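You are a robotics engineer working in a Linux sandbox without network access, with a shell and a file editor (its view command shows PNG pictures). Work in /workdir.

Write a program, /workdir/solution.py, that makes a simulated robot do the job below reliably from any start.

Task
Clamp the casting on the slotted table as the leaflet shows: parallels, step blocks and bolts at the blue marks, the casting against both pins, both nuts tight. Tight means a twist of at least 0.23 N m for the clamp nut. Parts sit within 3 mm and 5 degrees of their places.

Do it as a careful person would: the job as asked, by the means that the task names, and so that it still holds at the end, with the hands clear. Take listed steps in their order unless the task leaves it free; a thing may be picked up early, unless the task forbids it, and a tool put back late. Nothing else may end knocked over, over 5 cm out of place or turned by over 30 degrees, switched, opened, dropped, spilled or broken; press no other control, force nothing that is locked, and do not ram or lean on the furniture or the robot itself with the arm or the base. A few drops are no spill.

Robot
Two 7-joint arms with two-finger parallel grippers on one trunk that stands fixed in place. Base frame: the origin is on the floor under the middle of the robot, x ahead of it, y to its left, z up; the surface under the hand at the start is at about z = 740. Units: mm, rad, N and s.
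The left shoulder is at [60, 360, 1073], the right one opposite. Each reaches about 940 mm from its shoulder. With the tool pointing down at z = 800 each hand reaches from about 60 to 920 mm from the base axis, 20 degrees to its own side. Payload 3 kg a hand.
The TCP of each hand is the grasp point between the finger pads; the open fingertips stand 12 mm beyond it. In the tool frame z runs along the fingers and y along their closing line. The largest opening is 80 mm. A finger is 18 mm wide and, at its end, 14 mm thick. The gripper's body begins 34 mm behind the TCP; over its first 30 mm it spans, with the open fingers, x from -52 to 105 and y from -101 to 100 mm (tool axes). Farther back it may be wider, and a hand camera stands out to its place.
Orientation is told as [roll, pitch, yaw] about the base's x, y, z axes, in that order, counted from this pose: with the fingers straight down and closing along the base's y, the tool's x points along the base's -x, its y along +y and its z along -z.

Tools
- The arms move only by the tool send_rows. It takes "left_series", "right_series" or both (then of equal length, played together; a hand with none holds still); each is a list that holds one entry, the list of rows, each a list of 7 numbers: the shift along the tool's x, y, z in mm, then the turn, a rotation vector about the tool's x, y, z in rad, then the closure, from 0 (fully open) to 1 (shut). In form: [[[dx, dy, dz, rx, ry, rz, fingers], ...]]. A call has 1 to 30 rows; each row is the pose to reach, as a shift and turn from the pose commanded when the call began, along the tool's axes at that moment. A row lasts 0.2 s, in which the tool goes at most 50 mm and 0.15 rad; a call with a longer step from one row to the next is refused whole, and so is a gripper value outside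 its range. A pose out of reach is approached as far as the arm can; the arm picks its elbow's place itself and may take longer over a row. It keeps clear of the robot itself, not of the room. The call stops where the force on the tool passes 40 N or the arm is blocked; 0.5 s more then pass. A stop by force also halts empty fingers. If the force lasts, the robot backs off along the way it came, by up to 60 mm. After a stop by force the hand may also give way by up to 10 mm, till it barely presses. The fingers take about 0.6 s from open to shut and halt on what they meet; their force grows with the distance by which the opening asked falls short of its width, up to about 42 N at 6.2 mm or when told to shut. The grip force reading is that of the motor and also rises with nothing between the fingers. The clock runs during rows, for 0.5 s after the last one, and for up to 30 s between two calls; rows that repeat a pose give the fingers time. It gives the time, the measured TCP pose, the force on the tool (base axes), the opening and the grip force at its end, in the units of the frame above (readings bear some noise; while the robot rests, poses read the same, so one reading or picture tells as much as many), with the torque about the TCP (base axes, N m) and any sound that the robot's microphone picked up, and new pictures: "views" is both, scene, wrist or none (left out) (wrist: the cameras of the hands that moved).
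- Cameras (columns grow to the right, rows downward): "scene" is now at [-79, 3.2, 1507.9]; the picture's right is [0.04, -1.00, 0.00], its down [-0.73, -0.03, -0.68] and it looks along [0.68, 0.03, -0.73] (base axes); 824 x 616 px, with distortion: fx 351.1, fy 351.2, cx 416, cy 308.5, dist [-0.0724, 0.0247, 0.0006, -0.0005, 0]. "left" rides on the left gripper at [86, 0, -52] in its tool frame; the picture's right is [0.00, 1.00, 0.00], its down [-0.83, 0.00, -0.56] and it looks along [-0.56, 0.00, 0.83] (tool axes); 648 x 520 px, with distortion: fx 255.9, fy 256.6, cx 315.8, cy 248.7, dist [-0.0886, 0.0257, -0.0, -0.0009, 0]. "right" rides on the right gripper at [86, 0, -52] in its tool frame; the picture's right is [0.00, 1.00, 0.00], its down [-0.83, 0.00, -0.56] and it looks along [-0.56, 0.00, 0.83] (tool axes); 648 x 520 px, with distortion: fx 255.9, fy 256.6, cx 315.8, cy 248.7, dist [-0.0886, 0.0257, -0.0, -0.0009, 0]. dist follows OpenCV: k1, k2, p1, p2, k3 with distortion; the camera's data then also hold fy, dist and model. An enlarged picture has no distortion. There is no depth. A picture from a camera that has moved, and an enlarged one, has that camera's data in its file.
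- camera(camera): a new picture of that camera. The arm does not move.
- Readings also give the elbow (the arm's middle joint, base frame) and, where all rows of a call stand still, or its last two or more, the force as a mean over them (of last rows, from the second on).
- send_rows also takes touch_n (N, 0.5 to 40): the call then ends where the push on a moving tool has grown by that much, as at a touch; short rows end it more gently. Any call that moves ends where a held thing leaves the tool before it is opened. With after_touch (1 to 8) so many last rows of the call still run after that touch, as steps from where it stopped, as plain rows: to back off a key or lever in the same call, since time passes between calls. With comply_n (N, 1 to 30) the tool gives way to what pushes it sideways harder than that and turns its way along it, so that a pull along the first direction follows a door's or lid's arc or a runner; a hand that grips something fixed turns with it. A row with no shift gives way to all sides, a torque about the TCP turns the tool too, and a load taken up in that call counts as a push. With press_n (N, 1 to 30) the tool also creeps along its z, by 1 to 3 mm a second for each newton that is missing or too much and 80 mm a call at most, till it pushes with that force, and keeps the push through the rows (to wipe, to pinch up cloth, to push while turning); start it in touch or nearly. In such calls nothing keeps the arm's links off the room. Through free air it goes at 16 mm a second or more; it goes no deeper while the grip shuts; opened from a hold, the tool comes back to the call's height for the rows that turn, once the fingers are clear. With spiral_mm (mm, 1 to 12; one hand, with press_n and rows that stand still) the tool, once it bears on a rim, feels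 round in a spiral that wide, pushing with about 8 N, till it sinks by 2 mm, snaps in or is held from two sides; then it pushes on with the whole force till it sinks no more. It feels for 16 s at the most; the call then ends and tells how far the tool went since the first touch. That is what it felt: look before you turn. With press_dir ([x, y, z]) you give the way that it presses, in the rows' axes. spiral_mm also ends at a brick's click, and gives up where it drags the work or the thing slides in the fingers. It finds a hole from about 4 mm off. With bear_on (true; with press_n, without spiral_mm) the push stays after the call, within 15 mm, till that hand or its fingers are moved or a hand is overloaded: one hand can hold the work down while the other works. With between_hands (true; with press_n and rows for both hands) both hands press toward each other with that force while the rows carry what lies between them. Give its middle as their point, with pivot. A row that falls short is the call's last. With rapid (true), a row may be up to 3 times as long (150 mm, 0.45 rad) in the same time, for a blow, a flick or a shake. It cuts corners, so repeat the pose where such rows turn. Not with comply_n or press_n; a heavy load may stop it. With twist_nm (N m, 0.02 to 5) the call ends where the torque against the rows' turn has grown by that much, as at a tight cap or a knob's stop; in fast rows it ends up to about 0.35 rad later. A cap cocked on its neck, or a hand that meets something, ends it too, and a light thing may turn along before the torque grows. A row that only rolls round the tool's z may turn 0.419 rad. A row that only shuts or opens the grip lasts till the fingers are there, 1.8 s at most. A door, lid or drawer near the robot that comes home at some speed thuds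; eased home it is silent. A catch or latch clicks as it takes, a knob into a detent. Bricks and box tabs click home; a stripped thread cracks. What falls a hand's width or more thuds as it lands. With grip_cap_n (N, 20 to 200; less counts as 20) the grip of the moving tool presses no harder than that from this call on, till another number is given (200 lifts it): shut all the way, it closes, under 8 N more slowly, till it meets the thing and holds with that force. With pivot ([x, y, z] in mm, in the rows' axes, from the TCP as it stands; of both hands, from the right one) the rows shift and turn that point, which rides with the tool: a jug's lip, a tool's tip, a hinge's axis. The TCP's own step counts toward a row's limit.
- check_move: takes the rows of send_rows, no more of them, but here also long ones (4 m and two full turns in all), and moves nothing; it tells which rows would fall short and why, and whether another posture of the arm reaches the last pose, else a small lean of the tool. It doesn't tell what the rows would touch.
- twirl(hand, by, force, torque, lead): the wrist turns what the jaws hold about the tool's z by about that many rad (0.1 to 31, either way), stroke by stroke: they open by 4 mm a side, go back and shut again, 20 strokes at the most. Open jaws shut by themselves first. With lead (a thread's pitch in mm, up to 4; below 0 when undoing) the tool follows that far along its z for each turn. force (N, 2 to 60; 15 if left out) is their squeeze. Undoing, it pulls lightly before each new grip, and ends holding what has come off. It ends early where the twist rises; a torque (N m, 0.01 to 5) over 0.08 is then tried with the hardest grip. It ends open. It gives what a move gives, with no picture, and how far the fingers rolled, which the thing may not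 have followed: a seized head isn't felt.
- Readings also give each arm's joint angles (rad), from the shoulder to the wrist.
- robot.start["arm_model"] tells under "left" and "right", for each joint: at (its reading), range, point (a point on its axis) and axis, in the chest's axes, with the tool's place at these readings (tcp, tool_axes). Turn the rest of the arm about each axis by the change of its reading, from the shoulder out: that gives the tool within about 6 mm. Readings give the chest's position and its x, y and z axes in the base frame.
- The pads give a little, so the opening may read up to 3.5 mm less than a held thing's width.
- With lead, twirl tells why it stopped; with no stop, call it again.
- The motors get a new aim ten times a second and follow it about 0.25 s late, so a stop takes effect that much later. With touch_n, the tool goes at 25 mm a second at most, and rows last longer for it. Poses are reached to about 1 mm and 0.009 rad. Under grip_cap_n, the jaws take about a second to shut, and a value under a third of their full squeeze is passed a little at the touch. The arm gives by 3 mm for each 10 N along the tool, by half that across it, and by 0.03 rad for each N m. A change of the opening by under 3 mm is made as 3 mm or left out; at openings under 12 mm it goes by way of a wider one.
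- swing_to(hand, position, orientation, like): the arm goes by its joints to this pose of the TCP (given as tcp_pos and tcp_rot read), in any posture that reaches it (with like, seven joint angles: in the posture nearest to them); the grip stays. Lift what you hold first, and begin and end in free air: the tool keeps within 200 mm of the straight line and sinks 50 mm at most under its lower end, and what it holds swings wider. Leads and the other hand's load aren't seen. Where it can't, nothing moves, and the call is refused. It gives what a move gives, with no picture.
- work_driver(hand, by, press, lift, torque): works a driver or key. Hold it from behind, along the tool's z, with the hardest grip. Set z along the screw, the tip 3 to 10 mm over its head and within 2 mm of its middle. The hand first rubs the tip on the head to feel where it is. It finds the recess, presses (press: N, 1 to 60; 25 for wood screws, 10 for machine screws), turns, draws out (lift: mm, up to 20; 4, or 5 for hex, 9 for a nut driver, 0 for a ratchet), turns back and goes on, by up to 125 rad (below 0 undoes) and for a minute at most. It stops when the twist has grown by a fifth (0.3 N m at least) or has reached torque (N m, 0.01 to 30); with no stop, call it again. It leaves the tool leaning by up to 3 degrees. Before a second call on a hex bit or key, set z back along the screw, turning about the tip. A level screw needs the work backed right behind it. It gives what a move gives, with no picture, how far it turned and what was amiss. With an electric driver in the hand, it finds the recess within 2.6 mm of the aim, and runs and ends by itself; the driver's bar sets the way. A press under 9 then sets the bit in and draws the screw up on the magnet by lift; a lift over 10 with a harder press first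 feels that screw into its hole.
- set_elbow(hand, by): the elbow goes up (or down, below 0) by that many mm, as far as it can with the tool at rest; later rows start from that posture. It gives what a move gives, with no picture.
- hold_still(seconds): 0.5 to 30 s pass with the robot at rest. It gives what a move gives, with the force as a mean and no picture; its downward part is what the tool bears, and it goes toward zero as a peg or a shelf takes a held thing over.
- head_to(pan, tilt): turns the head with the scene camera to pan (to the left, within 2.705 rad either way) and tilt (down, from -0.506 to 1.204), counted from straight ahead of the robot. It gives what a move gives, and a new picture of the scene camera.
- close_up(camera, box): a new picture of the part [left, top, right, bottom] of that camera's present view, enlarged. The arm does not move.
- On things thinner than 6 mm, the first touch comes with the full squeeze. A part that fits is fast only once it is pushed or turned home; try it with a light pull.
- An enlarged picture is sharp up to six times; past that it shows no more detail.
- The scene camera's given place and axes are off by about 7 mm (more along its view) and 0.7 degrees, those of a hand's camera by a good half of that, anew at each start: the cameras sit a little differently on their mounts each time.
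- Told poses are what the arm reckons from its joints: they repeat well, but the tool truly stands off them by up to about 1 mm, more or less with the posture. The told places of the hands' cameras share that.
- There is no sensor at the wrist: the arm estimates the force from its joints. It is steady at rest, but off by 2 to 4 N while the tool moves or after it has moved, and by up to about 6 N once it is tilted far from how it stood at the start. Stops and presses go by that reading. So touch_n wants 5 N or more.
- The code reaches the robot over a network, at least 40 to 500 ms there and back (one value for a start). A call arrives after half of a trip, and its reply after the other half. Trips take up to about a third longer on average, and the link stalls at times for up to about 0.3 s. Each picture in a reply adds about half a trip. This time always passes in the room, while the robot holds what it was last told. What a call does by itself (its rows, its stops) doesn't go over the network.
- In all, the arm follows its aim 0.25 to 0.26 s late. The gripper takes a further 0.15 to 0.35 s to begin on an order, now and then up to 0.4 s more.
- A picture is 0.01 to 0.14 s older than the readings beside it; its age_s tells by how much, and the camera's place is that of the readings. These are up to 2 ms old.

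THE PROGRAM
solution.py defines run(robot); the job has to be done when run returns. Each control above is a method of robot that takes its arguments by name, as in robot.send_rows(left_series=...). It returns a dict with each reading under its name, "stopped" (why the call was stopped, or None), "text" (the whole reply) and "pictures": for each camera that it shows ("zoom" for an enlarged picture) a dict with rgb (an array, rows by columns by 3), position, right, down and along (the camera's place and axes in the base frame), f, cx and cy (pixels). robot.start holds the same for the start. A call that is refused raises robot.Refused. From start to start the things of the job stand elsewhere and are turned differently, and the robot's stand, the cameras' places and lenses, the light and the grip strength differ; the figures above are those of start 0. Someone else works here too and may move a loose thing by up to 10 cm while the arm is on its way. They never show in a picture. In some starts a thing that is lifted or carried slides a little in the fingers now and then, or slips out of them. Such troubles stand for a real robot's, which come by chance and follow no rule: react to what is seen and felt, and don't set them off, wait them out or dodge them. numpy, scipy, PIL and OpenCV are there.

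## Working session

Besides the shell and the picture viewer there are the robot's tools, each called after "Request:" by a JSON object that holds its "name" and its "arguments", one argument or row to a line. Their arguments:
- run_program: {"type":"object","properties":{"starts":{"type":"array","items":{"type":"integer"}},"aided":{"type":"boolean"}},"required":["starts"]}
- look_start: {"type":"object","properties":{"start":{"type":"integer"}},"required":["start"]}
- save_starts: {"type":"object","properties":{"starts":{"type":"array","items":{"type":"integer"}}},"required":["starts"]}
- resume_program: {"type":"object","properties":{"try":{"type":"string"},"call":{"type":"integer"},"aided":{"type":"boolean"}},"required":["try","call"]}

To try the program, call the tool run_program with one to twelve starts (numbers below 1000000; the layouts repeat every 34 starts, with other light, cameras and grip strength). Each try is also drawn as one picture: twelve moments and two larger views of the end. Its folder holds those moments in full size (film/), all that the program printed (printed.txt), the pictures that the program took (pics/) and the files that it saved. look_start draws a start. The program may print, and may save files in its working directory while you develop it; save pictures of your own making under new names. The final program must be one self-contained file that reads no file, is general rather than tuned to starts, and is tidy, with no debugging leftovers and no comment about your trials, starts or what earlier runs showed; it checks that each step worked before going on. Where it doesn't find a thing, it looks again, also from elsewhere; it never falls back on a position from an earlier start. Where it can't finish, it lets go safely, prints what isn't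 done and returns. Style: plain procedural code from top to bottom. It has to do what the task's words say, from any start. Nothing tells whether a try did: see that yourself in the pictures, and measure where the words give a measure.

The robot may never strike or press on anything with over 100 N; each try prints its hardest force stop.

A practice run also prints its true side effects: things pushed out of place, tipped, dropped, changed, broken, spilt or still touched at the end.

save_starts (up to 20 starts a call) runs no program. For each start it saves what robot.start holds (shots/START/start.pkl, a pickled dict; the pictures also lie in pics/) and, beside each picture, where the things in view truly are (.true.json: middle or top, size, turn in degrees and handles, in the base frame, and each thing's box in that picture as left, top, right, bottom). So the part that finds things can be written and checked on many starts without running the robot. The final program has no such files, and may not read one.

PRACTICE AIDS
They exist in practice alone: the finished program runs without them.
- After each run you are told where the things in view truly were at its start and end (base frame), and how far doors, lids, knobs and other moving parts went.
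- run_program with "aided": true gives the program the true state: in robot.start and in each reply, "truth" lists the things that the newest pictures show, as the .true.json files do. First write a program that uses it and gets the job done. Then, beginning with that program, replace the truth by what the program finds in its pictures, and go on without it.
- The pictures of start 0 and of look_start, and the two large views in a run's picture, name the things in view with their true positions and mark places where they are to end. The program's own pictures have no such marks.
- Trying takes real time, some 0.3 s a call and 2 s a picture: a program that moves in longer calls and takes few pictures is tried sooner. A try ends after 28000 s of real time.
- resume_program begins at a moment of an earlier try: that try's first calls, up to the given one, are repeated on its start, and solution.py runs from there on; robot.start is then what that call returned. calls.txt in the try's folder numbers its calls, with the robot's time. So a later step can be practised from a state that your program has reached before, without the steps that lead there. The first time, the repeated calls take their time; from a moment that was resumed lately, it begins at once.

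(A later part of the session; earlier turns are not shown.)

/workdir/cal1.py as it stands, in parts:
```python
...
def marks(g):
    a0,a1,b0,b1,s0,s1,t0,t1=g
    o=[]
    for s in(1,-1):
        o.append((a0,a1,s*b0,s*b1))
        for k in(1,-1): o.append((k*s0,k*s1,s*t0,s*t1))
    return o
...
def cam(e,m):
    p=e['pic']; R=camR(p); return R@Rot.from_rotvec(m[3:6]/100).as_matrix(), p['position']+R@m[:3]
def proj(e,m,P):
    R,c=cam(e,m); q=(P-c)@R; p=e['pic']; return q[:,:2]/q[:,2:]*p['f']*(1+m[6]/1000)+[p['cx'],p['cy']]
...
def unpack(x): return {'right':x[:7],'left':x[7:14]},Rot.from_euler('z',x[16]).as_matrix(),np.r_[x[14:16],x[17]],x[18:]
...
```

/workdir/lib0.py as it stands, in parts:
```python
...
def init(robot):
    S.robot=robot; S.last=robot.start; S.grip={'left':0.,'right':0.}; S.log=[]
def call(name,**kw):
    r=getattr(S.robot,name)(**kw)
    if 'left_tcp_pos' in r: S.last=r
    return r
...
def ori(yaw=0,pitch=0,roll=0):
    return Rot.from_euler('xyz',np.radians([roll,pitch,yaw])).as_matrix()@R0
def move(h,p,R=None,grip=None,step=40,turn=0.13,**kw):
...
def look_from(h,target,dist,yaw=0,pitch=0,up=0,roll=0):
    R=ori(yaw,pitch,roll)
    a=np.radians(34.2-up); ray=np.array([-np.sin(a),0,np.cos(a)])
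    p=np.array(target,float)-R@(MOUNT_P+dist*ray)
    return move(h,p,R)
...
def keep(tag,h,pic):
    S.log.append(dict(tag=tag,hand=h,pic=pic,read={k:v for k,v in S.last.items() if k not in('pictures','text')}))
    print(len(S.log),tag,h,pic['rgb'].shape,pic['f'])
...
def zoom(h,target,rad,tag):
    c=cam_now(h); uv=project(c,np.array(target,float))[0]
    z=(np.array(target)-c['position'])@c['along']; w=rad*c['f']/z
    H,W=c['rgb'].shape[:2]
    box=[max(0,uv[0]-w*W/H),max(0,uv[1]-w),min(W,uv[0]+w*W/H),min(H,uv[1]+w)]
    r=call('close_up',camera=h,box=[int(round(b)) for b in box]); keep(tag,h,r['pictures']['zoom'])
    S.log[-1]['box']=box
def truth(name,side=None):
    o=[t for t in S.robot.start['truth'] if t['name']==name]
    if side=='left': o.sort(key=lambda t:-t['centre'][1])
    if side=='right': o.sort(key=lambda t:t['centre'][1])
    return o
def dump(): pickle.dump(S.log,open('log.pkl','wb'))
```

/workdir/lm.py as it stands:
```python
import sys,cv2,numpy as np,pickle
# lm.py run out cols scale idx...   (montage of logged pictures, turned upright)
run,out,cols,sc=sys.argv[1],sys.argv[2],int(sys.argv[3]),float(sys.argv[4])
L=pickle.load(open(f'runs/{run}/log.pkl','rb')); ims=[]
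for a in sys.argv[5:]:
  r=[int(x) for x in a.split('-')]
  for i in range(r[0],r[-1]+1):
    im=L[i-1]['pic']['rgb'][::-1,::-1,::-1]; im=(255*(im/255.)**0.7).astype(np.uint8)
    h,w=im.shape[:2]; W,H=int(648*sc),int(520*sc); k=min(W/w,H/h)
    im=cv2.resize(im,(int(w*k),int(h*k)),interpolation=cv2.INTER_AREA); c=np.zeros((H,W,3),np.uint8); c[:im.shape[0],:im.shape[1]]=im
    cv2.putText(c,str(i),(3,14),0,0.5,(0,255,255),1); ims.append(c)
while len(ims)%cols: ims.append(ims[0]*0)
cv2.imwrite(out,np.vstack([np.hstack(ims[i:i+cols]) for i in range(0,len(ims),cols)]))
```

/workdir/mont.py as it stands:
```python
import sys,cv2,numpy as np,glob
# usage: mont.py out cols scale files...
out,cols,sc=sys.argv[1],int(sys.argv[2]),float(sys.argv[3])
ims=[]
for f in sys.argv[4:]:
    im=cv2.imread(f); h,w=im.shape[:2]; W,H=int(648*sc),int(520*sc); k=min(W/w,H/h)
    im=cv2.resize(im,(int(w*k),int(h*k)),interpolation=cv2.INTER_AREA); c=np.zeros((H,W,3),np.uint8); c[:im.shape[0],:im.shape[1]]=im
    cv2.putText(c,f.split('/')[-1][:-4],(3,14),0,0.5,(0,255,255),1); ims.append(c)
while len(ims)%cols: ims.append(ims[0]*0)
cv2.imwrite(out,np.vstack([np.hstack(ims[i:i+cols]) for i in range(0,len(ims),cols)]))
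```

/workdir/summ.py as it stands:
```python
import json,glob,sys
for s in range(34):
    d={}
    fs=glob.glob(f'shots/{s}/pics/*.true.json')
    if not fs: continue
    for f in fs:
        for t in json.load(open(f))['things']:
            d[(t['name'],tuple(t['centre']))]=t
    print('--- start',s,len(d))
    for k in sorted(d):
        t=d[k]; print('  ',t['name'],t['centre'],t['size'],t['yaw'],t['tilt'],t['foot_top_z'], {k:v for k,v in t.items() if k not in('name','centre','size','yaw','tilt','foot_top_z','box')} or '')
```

```bash
cd /workdir; cat > meas.py <<'EOF'
from cal0 import *
import cal1,sys
from scipy.spatial import ConvexHull
X=pickle.load(open('cal0.pkl','rb')); M,Rt,tt,_=cal1.unpack(X)
def box(x0,x1,y0,y1,z0,z1): return np.array([[x,y,z] for x in(x0,x1) for y in(y0,y1) for z in(z0,z1)],float)
def lathe(*prof,n=48):
    a=np.arange(n)*2*np.pi/n
    return np.vstack([np.c_[r*np.cos(a),r*np.sin(a),np.full(n,z)] for r,z in prof])
def ring(r,z,n=32,cx=0,cy=0,a0=0,a1=2*np.pi):
    a=np.linspace(a0,a1,n+1); return np.c_[cx+r*np.cos(a),cy+r*np.sin(a),np.full(n+1,z)]
def topo(pieces,lines,sp=1.5):
    E=[];off=0;PL=[]
    for k,P in enumerate(pieces):
        h=ConvexHull(P); PL.append(np.unique(h.equations.round(6),axis=0))
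        for i,(s,nb) in enumerate(zip(h.simplices,h.neighbors)):
            for m,j in enumerate(nb):
                c=h.equations[i,:3]@h.equations[j,:3]
                if j>i and c<.99999:
                    a,b=np.delete(s,m); n=max(1,int(np.linalg.norm(P[a]-P[b])/sp))
                    for t in (np.arange(n)+.5)/n: E.append((a+off,b+off,t,k,c>.94,*h.equations[i,:3],*h.equations[j,:3]))
        off+=len(P)
    for P,nn in lines:
        for a in range(len(P)-1):
            n=max(1,int(np.linalg.norm(P[a]-P[a+1])/sp))
            for t in (np.arange(n)+.5)/n: E.append((a+off,a+1+off,t,-1,0,*nn,*nn))
        off+=len(P)
    return np.array(E,float),PL
def pts(E,pieces,lines):
    V=np.vstack(list(pieces)+[l[0] for l in lines]); A,B=V[E[:,0].astype(int)],V[E[:,1].astype(int)]
    return A+(B-A)*E[:,2:3],(B-A)/np.linalg.norm(B-A,axis=1)[:,None]
def visible(E,PL,P,eye):
    v=eye-P; f1=(v*E[:,5:8]).sum(1)>0; f2=(v*E[:,8:11]).sum(1)>0
    ok=np.where(E[:,4]>0,f1!=f2,f1|f2)
    for k,pl in enumerate(PL):
        d=P@pl[:,:3].T+pl[:,3]; ok&=~((d.max(1)<.02)&(E[:,3]!=k)&(E[:,3]>=0))
        d=d+.05; s=v@pl[:,:3].T; t=-d/np.where(abs(s)<1e-9,1e-9,s)
        lo=np.where(s<0,t,0).max(1); hi=np.where(s>=0,t,1).min(1); ok&=~((lo<hi)&(hi>1e-4))
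    return ok
def fit(name,fn,g0,T0,views,free=None,rng=(14,8,4,3,3),out=None):
    g0=np.array(g0,float); x=np.r_[np.zeros(6),g0]; ng=len(g0)
    def TT(x): return Rot.from_rotvec(x[3:6]/30).as_matrix()@T0[0],T0[1]+x[:3]
    for it,r in enumerate(rng):
        pc,ln=fn(x[6:]); E,PL=topo(pc,ln); P,D=pts(E,pc,ln); R,t=TT(x); obs=[]
        for e in views:
            m=M[e['hand']]; ok=visible(E,PL,P,(cal1.cam(e,m)[1]-t)@R)
            u=cal1.proj(e,m,P@R.T+t); d=cal1.proj(e,m,(P+.1*D)@R.T+t)-u; d/=np.linalg.norm(d,axis=1)[:,None]; n=d[:,::-1]*[1,-1]
            im=cv2.GaussianBlur(np.sqrt(e['pic']['rgb'].astype(np.float32))*16,(0,0),1.0); k=np.arange(-r-1,r+1.01,.5); pr=0
            for s in(-2,0,2):
                S=(u[:,None]+s*d[:,None]+n[:,None]*k[None,:,None]).astype(np.float32); pr=pr+cv2.remap(im,S[...,0],S[...,1],cv2.INTER_LINEAR)/3
            gr=np.linalg.norm(pr[:,4:]-pr[:,:-4],axis=2); kk=k[2:-2]; j=np.clip((np.minimum(gr,25+.1*gr)*np.exp(-.5*(kk/r)**2)).argmax(1),1,len(kk)-2); i=np.arange(len(j))
            a,b,c=gr[i,j-1],gr[i,j],gr[i,j+1]; o=kk[j]+.5*np.clip(.5*(a-c)/np.minimum(a-2*b+c,-1e-6),-1,1)
            ok&=(u.min(1)>5)&(u[:,0]<643)&(u[:,1]<515); obs.append((u+n*o[:,None],n,ok&(b>5),ok,u))
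        def res(x):
            pc,ln=fn(x[6:]); R,t=TT(x); W=pts(E,pc,ln)[0]@R.T+t
            return np.r_[np.concatenate([((cal1.proj(e,M[e['hand']],W)-m)*n).sum(1)[ok] for e,(m,n,ok,_,_) in zip(views,obs)]),(x[6:]-g0)*(30 if it==0 else .3),x[:6]*.05]
        x=least_squares(res,x,loss='soft_l1',f_scale=.7).x
    R,t=TT(x); print(name,'g',x[6:],'pos',t,'ypr',np.degrees(Rot.from_matrix(R).as_euler('ZYX')),'med',np.median(abs(res(x))).round(2))
    ims=[]
    for e,(m,n,ok,vis,u) in zip(views,obs):
        im=(255*(e['pic']['rgb'][...,::-1]/255.)**.6).astype(np.uint8).copy()
        for p,o in zip(u[vis],ok[vis]): cv2.circle(im,tuple(int(a*16) for a in p),16,(0,0,255) if o else (255,0,0),-1,cv2.LINE_AA,4)
        ims.append(im[::-1,::-1])
    return ims
def P0(c,yaw,tilt=0): return (Rot.from_euler('ZY',[yaw,tilt],degrees=True).as_matrix(),np.array(c,float))
UP=(0,0,1)
def V(tag): return [e for e in L if e['tag']==tag]
def slot(x0,x1,r,z): return np.vstack([ring(r,z,8,x1-r,0,-np.pi/2,np.pi/2),ring(r,z,8,x0+r,0,np.pi/2,1.5*np.pi),[[x1-r,-r,z]]])
def rsq(h,c,z): return np.array([[a*u,b*v,z] for a in(1,-1) for b in(1,-1) for u,v in((h,h-c),(h-c,h))])
if __name__=='__main__':
  o=[]
  o+=fit('block',lambda g:([box(-g[0],g[0],-g[1],g[2],0,g[4]),box(-g[0],g[0],g[2],g[3],0,g[5]),box(-g[0],g[0],g[3],g[1],0,g[6])][::1],[]),[12,24,0,12,42,30,18],P0([701,-167,752],-32),V('step block'))[:1]
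  o+=fit('strap',lambda g:([np.array([[x,y,z] for y in(-g[1],g[1]) for x,z in((g[0],0),(g[0],g[2]),(g[3],g[2]),(-g[0],g[4]),(-g[0],0))])],[(slot(g[5],g[6],g[7],g[2]),UP)]),[39,13,13,-25,6,-21,6,6],P0([656,-260,760],-90),V('strap clamp'))[:1]
  o+=fit('washer',lambda g:([lathe((g[0],0),(g[0],g[1]))],[(ring(g[2],g[1]),UP)]),[12.5,5,6],P0([636.3,-160,760],0),V('clamp washer'),rng=(20,10,6,4,4))[:1]
  o+=fit('pin',lambda g:([lathe((g[0],g[1]),(g[0],g[2]-g[4]),(g[0]-g[4],g[2])),lathe((g[3]-1,0),(g[3],1),(g[3],g[1]))],[]),[7,11,46,5,1],P0([477,-298,740],0),V('stop pin'),rng=(20,10,6,4,4))[:1]
  o+=fit('bolt',lambda g:([np.vstack([rsq(g[0],g[5],0),rsq(g[0],g[5],g[1])]),lathe((g[2],g[1]),(g[2],g[3]-g[4]),(g[2]-g[4],g[3]))],[]),[9,5,5,87,1.5,2],P0([551,-241,752],0),V('tee bolt'))[:1]
  o+=fit('parallel',lambda g:([box(-g[0],g[0],-g[1],g[1],0,g[2])],[]),[38,5,18],P0([727,-278,752],-146),V('steel parallel'))[:1]
  for tl in(10,):
    o+=fit('casting',lambda g:([box(-g[0],g[0],-g[1],g[1],0,g[2]),lathe((g[3],g[2]),(g[3],g[4]))],[(ring(g[5],g[4]),UP)]),[42,26,24,16,33,9],P0([785.3,477,747.5],18,tl),V('casting'),rng=(20,14,8,4,3,3))[:1]
  from scipy.spatial.transform import Rotation
  for az in(170,):
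    R=Rot.from_euler('ZY',[az-40,54],degrees=True).as_matrix()
    o+=fit('nut',lambda g:([lathe((g[0],g[1]),(g[0],g[2])),lathe((g[3],0),(g[3],g[1]))],[(ring(g[4],g[2]),UP)]),[14,4,16,11,5],(R,np.array([580,-97,754.])-R[:,2]*8),V('clamp nut'),rng=(40,30,20,10,6,4,4))[:2]
  cv2.imwrite('m.png',np.vstack([np.hstack(o[i:i+3]) for i in(0,3,6)]))
EOF
time python3 meas.py
```

```text
block g [11.76 23.85 -0.46 11.55 42.01 27.97 13.77] pos [ 700.8  -167.21  752.63] ypr [-31.53   0.26   0.34] med 0.64
strap g [ 38.8   12.79  12.74 -25.46   5.71 -20.07   7.21   5.79] pos [ 656.13 -259.8   760.63] ypr [-89.21   0.09  -0.21] med 0.43
washer g [12.54  4.07  5.35] pos [ 635.35 -160.06  761.  ] ypr [-17.43  -0.34   0.08] med 0.96
pin g [ 7.56 12.45 45.29  5.38 -0.1 ] pos [ 476.82 -297.57  740.22] ypr [-25.49   0.02  -0.12] med 0.94
bolt g [ 8.74  2.87  4.85 84.62  0.82  1.99] pos [ 550.96 -240.51  755.47] ypr [1.77 0.12 0.06] med 0.86
parallel g [37.8   4.88 17.84] pos [ 726.26 -278.29  752.76] ypr [-145.98   -0.23   -0.21] med 0.5
casting g [41.74 25.82 21.99 16.76 31.48  8.87] pos [787.35 475.71 748.68] ypr [18.2   3.95 -8.46] med 0.6
nut g [20.23  2.77 12.36 18.12  7.86] pos [ 581.07 -101.23  751.25] ypr [ 31.55  -2.38 -48.97] med 1.48
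real	0m3.747s
user	0m5.182s
sys	0m0.207s
```

View /workdir/m.png

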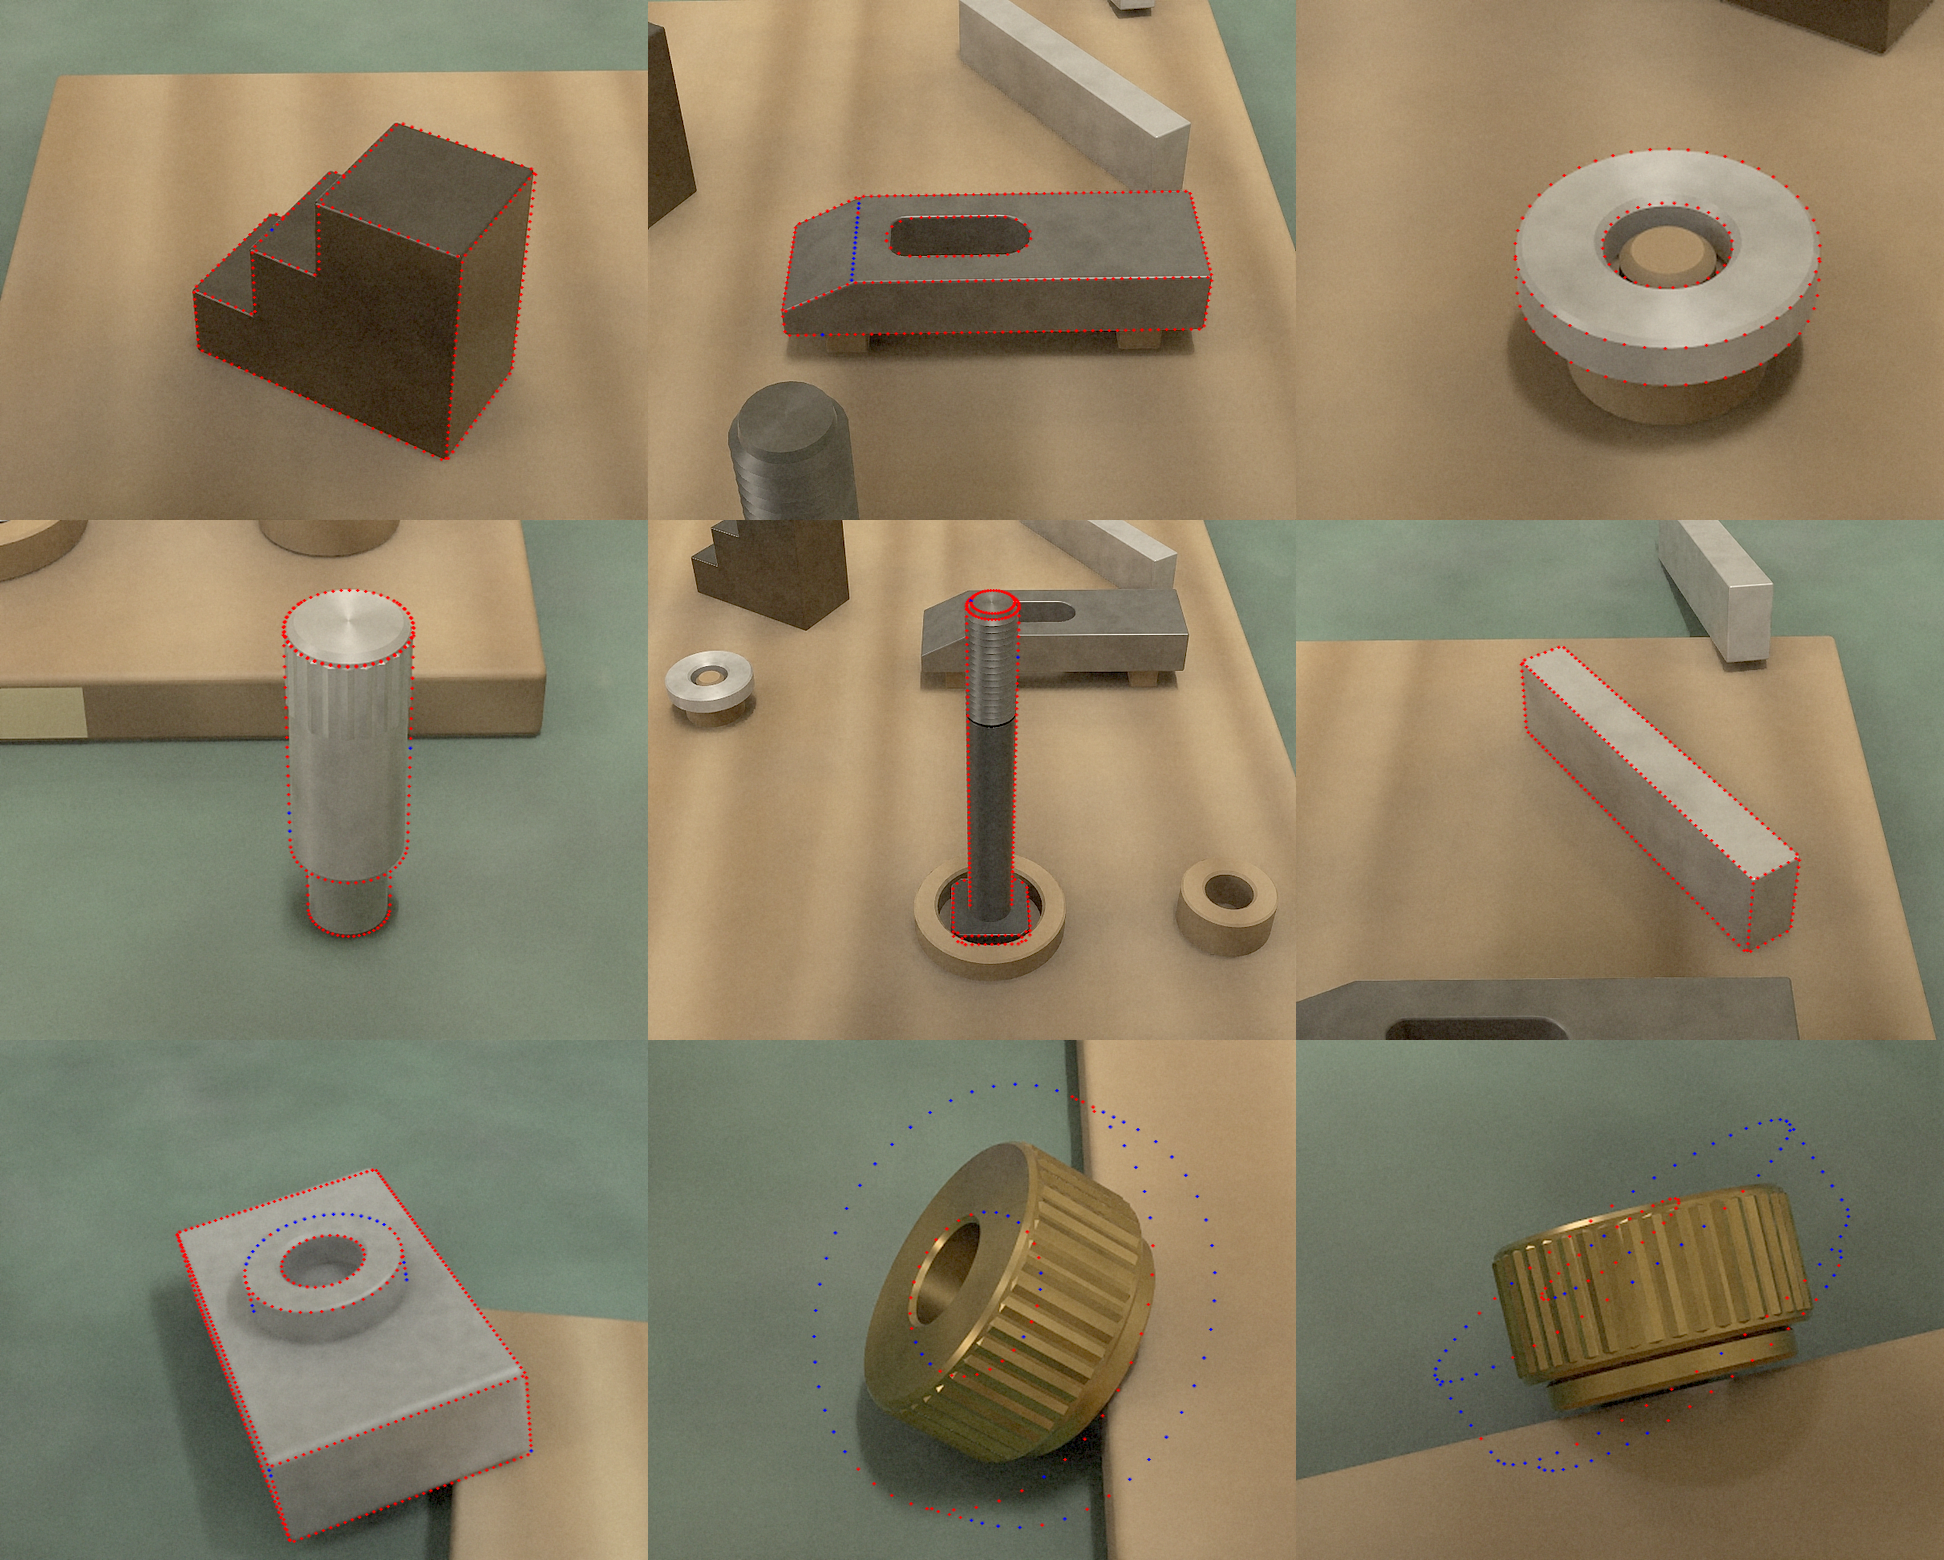

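```bash
cd /workdir; cat > meas2.py <<'EOF'
from meas import *
o=[]
R=Rot.from_euler('ZY',[97,54],degrees=True).as_matrix()
o+=fit('nut',lambda g:([lathe((g[0],g[1]),(g[0],g[2]-.7),(g[0]-.7,g[2])),lathe((g[3],0),(g[3],g[1]))],[(ring(g[4],g[2]),UP)]),[14,4,16,11,5.3],(R,np.array([580,-97,754.])-R[:,2]*8),V('clamp nut'),rng=(20,14,10,6,4,4))[:1]
def table(g):
    s,n,w,d1,d2,hx,hy,hr=g; pc=[box(-70,70,-115,115,-32,-d2)]
    ys=[-115,-s,0,s,115]
    for i in range(4):
        pc.append(box(-70,70,ys[i]+(n if i else 0),ys[i+1]-(n if i<3 else 0),-d1,0))
        pc.append(box(-70,70,ys[i]+(w if i else 0),ys[i+1]-(w if i<3 else 0),-d2,-d1))
    ln=[(ring(hr,0,cx=hx,cy=k*hy),UP) for k in(1,-1)]
    for x0,x1,y0,y1 in cal1.marks([-36,12,87,111,9,19,7,38]): ln.append((np.array([[x0,y0,.3],[x1,y0,.3],[x1,y1,.3],[x0,y1,.3],[x0,y0,.3]]),UP))
    return pc,ln
o+=fit('table',table,[60,6.5,10,7,14,33,30,5.5],(Rt,tt-[0,0,.3]),V('slot')+V('hole')+[e for e in V('table') if 'dist' not in e['pic'] and e['hand']=='right'],rng=(8,6,4,3,3))[:1]
cv2.imwrite('m.png',np.hstack(o))
# slot mouth
e=V('slot')[0]; R,c=cal1.cam(e,M['right']); p=e['pic']
for uv in [(209,722),(374,722),(209,778),(236,778),(344,778),(374,778),(234,873),(346,873),(300,633)]:
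    d=R@np.array([(uv[0]-p['cx'])/p['f'],(uv[1]-520-p['cy'])/p['f'],1])@Rt; o_=(c-tt+[0,0,.4])@Rt; print(uv,o_+d*(-70-o_[0])/d[0])
# leaflet, from above
H=cv2.getPerspectiveTransform(np.float32([[81,93],[534,108],[554,382],[84,357]]),np.float32([[70,115],[70,-115],[-70,-115],[-70,115]]))
for n,uv in dict(pinL=(246,167),pinR=(366,171),nutL=(190,228),nutR=(430,238),boss=(308,232),noseL=(249,205),noseL2=(249,255),noseR=(369,211),heelL=(97,200),heelR=(529,217),blockL=(92,292),blockL2=(138,293),castTL=(225,180),castBR=(396,288)).items():
    print(n,cv2.perspectiveTransform(np.float32([[uv]]),H)[0,0])
# hand from the side (picture 38, upright, scale .9)
e=V('hand')[3]; R,c=cal1.cam(e,M['left']); p=e['pic']; tp=np.array(e['read']['right_tcp_pos'])
for n,(u,v),y in [('box',(1364,683),20),('box',(1409,612),20),('cam',(1641,677),15),('cam',(1672,638),15),('cam',(1604,653),15),('cam',(1636,614),15),('stalk',(1518,600),5),('body',(1423,690),100),('body',(1506,690),100),('bodybot',(1465,702),100),('bodytop',(1465,530),100),('tip',(1444,799),54),('tip',(1481,799),54),('fbase',(1441,705),60),('fbase',(1485,705),60),('flange',(1383,560),0),('flange',(1548,560),0)]:
    uv=(647-(u-1166)/.9,519-(v-468)/.9); d=R@np.array([(uv[0]-p['cx'])/p['f'],(uv[1]-p['cy'])/p['f'],1]); q=c+d*(tp[1]+y-c[1])/d[1]-tp; print(n,q*[-1,1,-1])
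e=V('hand')[2]; R,c=cal1.cam(e,M['left']); p=e['pic']; tp=np.array(e['read']['right_tcp_pos'])
for n,(u,v),y in [('tip',(1253,330),9),('tip',(1350,330),9),('padtop',(1253,265),9),('pad',(1271,263),9),('knee',(1211,198),10),('knee',(1394,198),10),('inner',(1262,198),10),('base',(1211,158),10),('box',(1235,109),52),('box',(1370,109),52)]:
    uv=(647-(u-1036)/.8,519-v/.8); d=R@np.array([(uv[0]-p['cx'])/p['f'],(uv[1]-p['cy'])/p['f'],1]); q=c+d*(tp[1]+y-c[1])/d[1]-tp; print(n,q*[-1,1,-1])
EOF
python3 meas2.py
```

```text
nut g [14.43  3.6  15.68 11.93  5.24] pos [ 579.69 -103.59  749.91] ypr [108.81  52.84  14.31] med 1.14
table g [60.06  6.17  9.13  0.07 18.96 33.06 29.95  5.21] pos [654.52  73.37 772.19] ypr [13.95  0.17 -0.06] med 0.37
(209, 722) [-70.    -9.48 -18.43]
(374, 722) [-70.    10.1  -18.48]
(209, 778) [-70.    -9.11 -10.97]
(236, 778) [-70.    -6.01 -10.98]
(344, 778) [-70.     6.41 -11.  ]
(374, 778) [-70.     9.86 -11.01]
(234, 873) [-70.    -5.8    0.65]
(346, 873) [-70.     6.41   0.63]
(300, 633) [-70.     1.26 -31.39]
pinL [33.14 30.59]
pinR [ 33.45 -29.79]
nutL [-0.38 59.97]
nutR [ -0.21 -59.71]
boss [0.19 0.57]
noseL [13.05 29.72]
noseL2 [-13.15  30.57]
noseR [ 12.49 -30.3 ]
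heelL [ 12.39 107.35]
heelR [  12.8  -108.71]
blockL [-36.22 110.53]
blockL2 [-35.59  87.11]
castTL [25.78 41.48]
castBR [-26.7  -41.67]
box [-51.8   20.   -45.16]
box [-28.56  20.   -81.2 ]
cam [ 91.7   15.   -49.12]
cam [107.11  15.   -69.15]
cam [ 72.21  15.   -61.35]
cam [ 88.2   15.   -81.27]
stalk [ 28.01   5.   -89.57]
body [-17.33 100.   -39.29]
body [ 16.92 100.   -39.45]
bodybot [  0.05 100.   -34.45]
bodytop [  -0.39  100.   -103.57]
tip [-9.55 54.   10.99]
tip [ 8.15 54.   10.88]
fbase [-10.97  60.   -33.63]
fbase [  9.49  60.   -33.73]
flange [ -43.76   -0.   -110.93]
flange [  44.02   -0.   -111.2 ]
tip [-14.07   9.    10.95]
tip [11.66  9.   10.8 ]
padtop [-14.11   9.    -6.31]
pad [-9.36  9.   -6.87]
knee [-25.16  10.   -23.92]
knee [ 22.86  10.   -24.17]
inner [-11.76  10.   -23.99]
base [-25.16  10.   -34.37]
box [-17.    52.   -45.51]
box [ 14.62  52.   -45.65]
```

View /workdir/m.png

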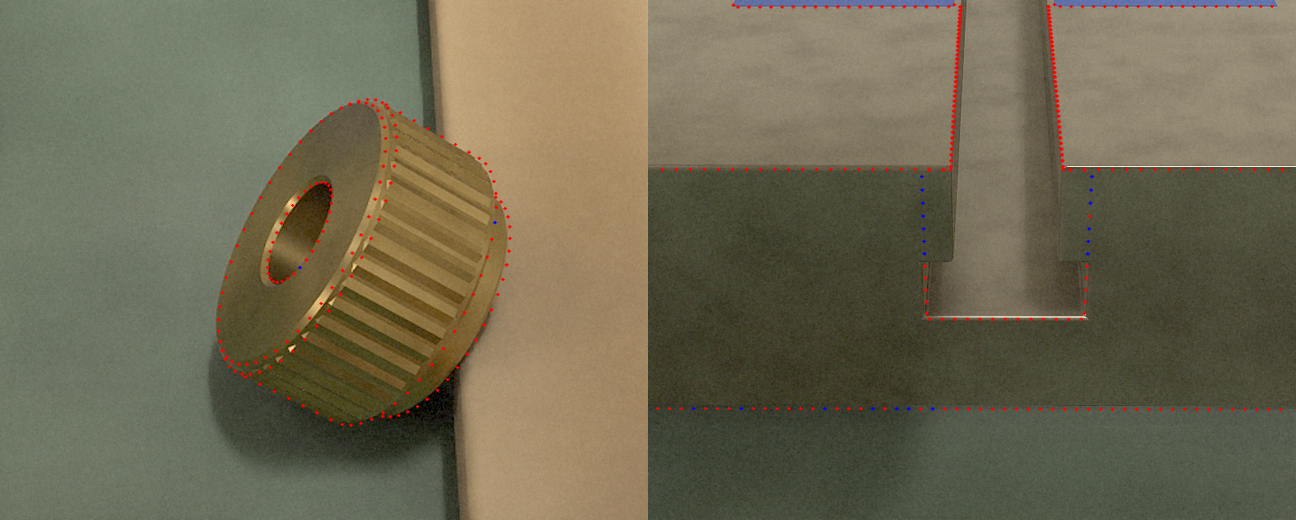

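```bash
cd /workdir; cat > body.py <<'EOF'
def aim(h,target,dist,az,el,up=0):
    # camera looks along azimuth az, el degrees below level, target 'up' degrees above the picture's middle
    pitch=el-up-55.8
    return look_from(h,target,dist,az,pitch,up)
def run(robot):
    import time
    t0=time.time()
    init(robot)
    T=np.array(truth('slotted table')[0]['centre'])+[0,0,16]
    for h,s in(('left',1),('right',-1)):
        move(h,[430,s*480,1100],ori(0))
    for h,s in(('left',1),('right',-1)):
        az=np.degrees(np.arctan2(T[1]-s*360,T[0]-60))
        for da,el in((0,45),(-55,60),(55,60)):
            aim(h,T,250,az+da,el,10); zoom(h,T,115,'table')
        C=T+[-15,s*300,-30]
        for az,el,d in((-s*20,82,430),(s*15,58,450)):
            aim(h,C,d,az,el,14)
            r=call('close_up',camera=h,box=[130,10,510,315]); keep('survey',h,r['pictures']['zoom'])
        move(h,[430,s*480,1100],ori(0))
    dump()
    print(t0,time.time())
EOF
cat lib0.py body.py > solution.py
```

```text
(no output)
```

Request:
{"name": "run_program", "arguments": {
  "starts": [5,8,14,15],
  "aided": true
}}

```text
start 5: the program ran to its end; ended at 44 s after 24 calls; force stops 0; side effects: none; picture: runs/005_start5/film.png
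truly, at the start (base frame, mm): slotted table middle [621.0, 74.0, 756.0], turned -100.0 degrees; aluminium casting middle [717.0, 494.0, 765.0], turned -91.0 degrees; stop pin middle [451.0, 472.0, 763.0], turned 45.0 degrees; tee bolt middle [550.0, 388.0, 796.0], turned -89.0 degrees; steel parallel middle [754.0, -375.0, 761.0], turned -159.0 degrees; step block middle [811.0, 354.0, 768.0], turned 128.0 degrees; strap clamp middle [654.0, 410.0, 766.0], turned -89.0 degrees; clamp washer middle [636.0, 309.0, 762.0], turned -89.0 degrees; stop pin middle [579.0, -271.0, 775.0], turned -142.0 degrees; tee bolt middle [564.0, -216.0, 796.0], turned -115.0 degrees; steel parallel middle [734.0, -302.0, 761.0], turned 163.0 degrees; step block middle [809.0, -233.0, 773.0], turned -69.0 degrees; strap clamp middle [651.0, -277.0, 766.0], turned -115.0 degrees; clamp washer middle [675.0, -178.0, 762.0], turned -115.0 degrees; clamp nut middle [519.0, 325.0, 760.0], turned -11.0 degrees; clamp nut middle [637.0, -79.0, 754.0], turned 158.0 degrees
truly, at the end (base frame, mm): slotted table middle [621.0, 74.0, 756.0], turned -100.0 degrees; aluminium casting middle [717.0, 494.0, 765.0], turned -91.0 degrees; stop pin middle [451.0, 472.0, 763.0], turned 45.0 degrees; tee bolt middle [550.0, 388.0, 796.0], turned -89.0 degrees; steel parallel middle [754.0, -375.0, 761.0], turned -159.0 degrees; step block middle [811.0, 354.0, 768.0], turned 128.0 degrees; strap clamp middle [654.0, 410.0, 766.0], turned -89.0 degrees; clamp washer middle [636.0, 309.0, 762.0], turned -89.0 degrees; stop pin middle [579.0, -271.0, 775.0], turned -142.0 degrees; tee bolt middle [564.0, -216.0, 796.0], turned -115.0 degrees; steel parallel middle [734.0, -302.0, 761.0], turned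 163.0 degrees; step block middle [809.0, -233.0, 773.0], turned -69.0 degrees; strap clamp middle [651.0, -277.0, 766.0], turned -115.0 degrees; clamp washer middle [675.0, -178.0, 762.0], turned -115.0 degrees; clamp nut middle [519.0, 325.0, 760.0], turned -11.0 degrees; clamp nut middle [637.0, -79.0, 754.0], turned 158.0 degrees
1 table left (520, 648, 3) 525.5
2 table left (520, 648, 3) 527.0
3 table left (520, 648, 3) 524.9
4 survey left (520, 648, 3) 403.1
5 survey left (520, 648, 3) 403.1
6 table right (520, 648, 3) 527.3
7 table right (520, 648, 3) 527.0
8 table right (520, 648, 3) 527.3
9 survey right (520, 648, 3) 403.1
10 survey right (520, 648, 3) 403.1
1798916010.4336796 1798916033.6162238

start 8: the program ran to its end; ended at 42 s after 24 calls; force stops 0; side effects: none; picture: runs/005_start8/film.png
truly, at the start (base frame, mm): slotted table middle [759.0, -84.0, 756.0], turned -106.0 degrees; aluminium casting middle [901.0, 228.0, 767.0], turned -144.0 degrees; stop pin middle [569.0, 249.0, 763.0], turned -121.0 degrees; tee bolt middle [655.0, 217.0, 796.0], turned -85.0 degrees; steel parallel middle [879.0, -424.0, 749.0], turned 158.0 degrees; step block middle [901.0, 113.0, 773.0], turned 90.0 degrees; strap clamp middle [758.0, 247.0, 766.0], turned -85.0 degrees; clamp washer middle [747.0, 145.0, 762.0], turned -85.0 degrees; stop pin middle [676.0, -507.0, 763.0], turned 169.0 degrees; tee bolt middle [599.0, -381.0, 796.0], turned -89.0 degrees; steel parallel middle [799.0, -399.0, 761.0], turned -93.0 degrees; step block middle [743.0, -326.0, 773.0], turned -63.0 degrees; strap clamp middle [705.0, -400.0, 766.0], turned -89.0 degrees; clamp washer middle [683.0, -300.0, 762.0], turned -89.0 degrees; clamp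 nut middle [566.0, 127.0, 748.0], turned -146.0 degrees; clamp nut middle [622.0, -309.0, 760.0], turned -175.0 degrees
truly, at the end (base frame, mm): slotted table middle [759.0, -84.0, 756.0], turned -106.0 degrees; aluminium casting middle [901.0, 228.0, 767.0], turned -144.0 degrees; stop pin middle [569.0, 249.0, 763.0], turned -121.0 degrees; tee bolt middle [655.0, 217.0, 796.0], turned -85.0 degrees; steel parallel middle [879.0, -424.0, 749.0], turned 158.0 degrees; step block middle [901.0, 113.0, 773.0], turned 90.0 degrees; strap clamp middle [758.0, 247.0, 766.0], turned -85.0 degrees; clamp washer middle [747.0, 145.0, 762.0], turned -85.0 degrees; stop pin middle [676.0, -507.0, 763.0], turned 169.0 degrees; tee bolt middle [599.0, -381.0, 796.0], turned -89.0 degrees; steel parallel middle [799.0, -399.0, 761.0], turned -93.0 degrees; step block middle [743.0, -326.0, 773.0], turned -63.0 degrees; strap clamp middle [705.0, -400.0, 766.0], turned -89.0 degrees; clamp washer middle [683.0, -300.0, 762.0], turned -89.0 degrees; clamp nut middle [566.0, 127.0, 748.0], turned -146.0 degrees; clamp nut middle [622.0, -309.0, 760.0], turned -175.0 degrees
1 table left (520, 648, 3) 525.1
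2 table left (520, 648, 3) 525.1
3 table left (520, 648, 3) 523.1
4 survey left (520, 648, 3) 403.1
5 survey left (520, 648, 3) 403.1
6 table right (520, 648, 3) 525.1
7 table right (520, 648, 3) 524.7
8 table right (520, 648, 3) 525.1
9 survey right (520, 648, 3) 403.1
10 survey right (520, 648, 3) 403.1
1798916010.2911286 1798916033.230684

start 14: the program ran to its end; ended at 39 s after 24 calls; force stops 0; side effects: none; picture: runs/005_start14/film.png
truly, at the start (base frame, mm): slotted table middle [738.0, -19.0, 756.0], turned -114.0 degrees; aluminium casting middle [885.0, 382.0, 764.0], turned 62.0 degrees; stop pin middle [616.0, 403.0, 763.0], turned -27.0 degrees; tee bolt middle [620.0, 306.0, 796.0], turned -90.0 degrees; steel parallel middle [852.0, -338.0, 745.0], turned -89.0 degrees; step block middle [877.0, 202.0, 761.0], turned -2.0 degrees; strap clamp middle [725.0, 327.0, 766.0], turned -90.0 degrees; clamp washer middle [705.0, 227.0, 762.0], turned -90.0 degrees; stop pin middle [683.0, -470.0, 763.0], turned 154.0 degrees; tee bolt middle [601.0, -356.0, 796.0], turned -86.0 degrees; steel parallel middle [767.0, -364.0, 761.0], turned -86.0 degrees; step block middle [764.0, -194.0, 769.0], turned -33.0 degrees; strap clamp middle [707.0, -369.0, 766.0], turned -86.0 degrees; clamp washer middle [681.0, -270.0, 762.0], turned -86.0 degrees; clamp nut middle [605.0, 252.0, 760.0], turned 36.0 degrees; clamp nut middle [612.0, -303.0, 760.0], turned 15.0 degrees
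truly, at the end (base frame, mm): slotted table middle [738.0, -19.0, 756.0], turned -114.0 degrees; aluminium casting middle [885.0, 382.0, 764.0], turned 62.0 degrees; stop pin middle [616.0, 403.0, 763.0], turned -27.0 degrees; tee bolt middle [620.0, 306.0, 796.0], turned -90.0 degrees; steel parallel middle [852.0, -338.0, 745.0], turned -89.0 degrees; step block middle [877.0, 202.0, 761.0], turned -2.0 degrees; strap clamp middle [725.0, 327.0, 766.0], turned -90.0 degrees; clamp washer middle [705.0, 227.0, 762.0], turned -90.0 degrees; stop pin middle [683.0, -470.0, 763.0], turned 154.0 degrees; tee bolt middle [601.0, -356.0, 796.0], turned -86.0 degrees; steel parallel middle [767.0, -364.0, 761.0], turned -86.0 degrees; step block middle [764.0, -194.0, 769.0], turned -33.0 degrees; strap clamp middle [707.0, -369.0, 766.0], turned -86.0 degrees; clamp washer middle [681.0, -270.0, 762.0], turned -86.0 degrees; clamp nut middle [605.0, 252.0, 760.0], turned 36.0 degrees; clamp nut middle [612.0, -303.0, 760.0], turned 15.0 degrees
1 table left (520, 648, 3) 529.1
2 table left (520, 648, 3) 525.1
3 table left (520, 648, 3) 524.9
4 survey left (520, 648, 3) 403.1
5 survey left (520, 648, 3) 403.1
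6 table right (520, 648, 3) 524.9
7 table right (520, 648, 3) 527.0
8 table right (520, 648, 3) 519.3
9 survey right (520, 648, 3) 403.1
10 survey right (520, 648, 3) 403.1
1798916010.1207411 1798916031.676386

start 15: the program ran to its end; ended at 43 s after 24 calls; force stops 0; side effects: none; picture: runs/005_start15/film.png
truly, at the start (base frame, mm): slotted table middle [683.0, 16.0, 756.0], turned -85.0 degrees; aluminium casting middle [741.0, 365.0, 768.0], turned -92.0 degrees; stop pin middle [607.0, 444.0, 747.0], turned 13.0 degrees; tee bolt middle [550.0, 314.0, 796.0], turned -73.0 degrees; steel parallel middle [698.0, -400.0, 761.0], turned 55.0 degrees; step block middle [785.0, 270.0, 773.0], turned -116.0 degrees; strap clamp middle [645.0, 363.0, 766.0], turned -73.0 degrees; clamp washer middle [655.0, 261.0, 762.0], turned -73.0 degrees; stop pin middle [550.0, -355.0, 775.0], turned 5.0 degrees; tee bolt middle [539.0, -271.0, 796.0], turned -114.0 degrees; steel parallel middle [674.0, -368.0, 761.0], turned 70.0 degrees; step block middle [715.0, -281.0, 773.0], turned -6.0 degrees; strap clamp middle [628.0, -332.0, 766.0], turned -114.0 degrees; clamp washer middle [649.0, -232.0, 762.0], turned -114.0 degrees; clamp nut middle [519.0, 249.0, 754.0], turned 170.0 degrees; clamp nut middle [547.0, -209.0, 760.0], turned 130.0 degrees
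truly, at the end (base frame, mm): slotted table middle [683.0, 16.0, 756.0], turned -85.0 degrees; aluminium casting middle [741.0, 365.0, 768.0], turned -92.0 degrees; stop pin middle [607.0, 444.0, 747.0], turned 13.0 degrees; tee bolt middle [550.0, 314.0, 796.0], turned -73.0 degrees; steel parallel middle [698.0, -400.0, 761.0], turned 55.0 degrees; step block middle [785.0, 270.0, 773.0], turned -116.0 degrees; strap clamp middle [645.0, 363.0, 766.0], turned -73.0 degrees; clamp washer middle [655.0, 261.0, 762.0], turned -73.0 degrees; stop pin middle [550.0, -355.0, 775.0], turned 5.0 degrees; tee bolt middle [539.0, -271.0, 796.0], turned -114.0 degrees; steel parallel middle [674.0, -368.0, 761.0], turned 70.0 degrees; step block middle [715.0, -281.0, 773.0], turned -6.0 degrees; strap clamp middle [628.0, -332.0, 766.0], turned -114.0 degrees; clamp washer middle [649.0, -232.0, 762.0], turned -114.0 degrees; clamp nut middle [519.0, 249.0, 754.0], turned 170.0 degrees; clamp nut middle [547.0, -209.0, 760.0], turned 130.0 degrees
1 table left (520, 648, 3) 529.1
2 table left (520, 648, 3) 527.0
3 table left (520, 648, 3) 527.0
4 survey left (520, 648, 3) 403.1
5 survey left (520, 648, 3) 403.1
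6 table right (520, 648, 3) 527.0
7 table right (520, 648, 3) 525.1
8 table right (520, 648, 3) 521.3
9 survey right (520, 648, 3) 403.1
10 survey right (520, 648, 3) 403.1
1798916009.7756946 1798916032.0521147
```

```bash
cd /workdir
python3 - <<'EOF'
import pickle,cv2,numpy as np
ims=[]
for s in (5,8,14,15):
    L=pickle.load(open(f'runs/005_start{s}/log.pkl','rb'))
    ims.append(np.hstack([cv2.resize(L[i]['pic']['rgb'][::-1,::-1,::-1],None,fx=.7,fy=.7,interpolation=cv2.INTER_AREA) for i in (3,4,8,9)]))
cv2.imwrite('m.png',np.vstack(ims))
EOF
```

```text
(no output)
```

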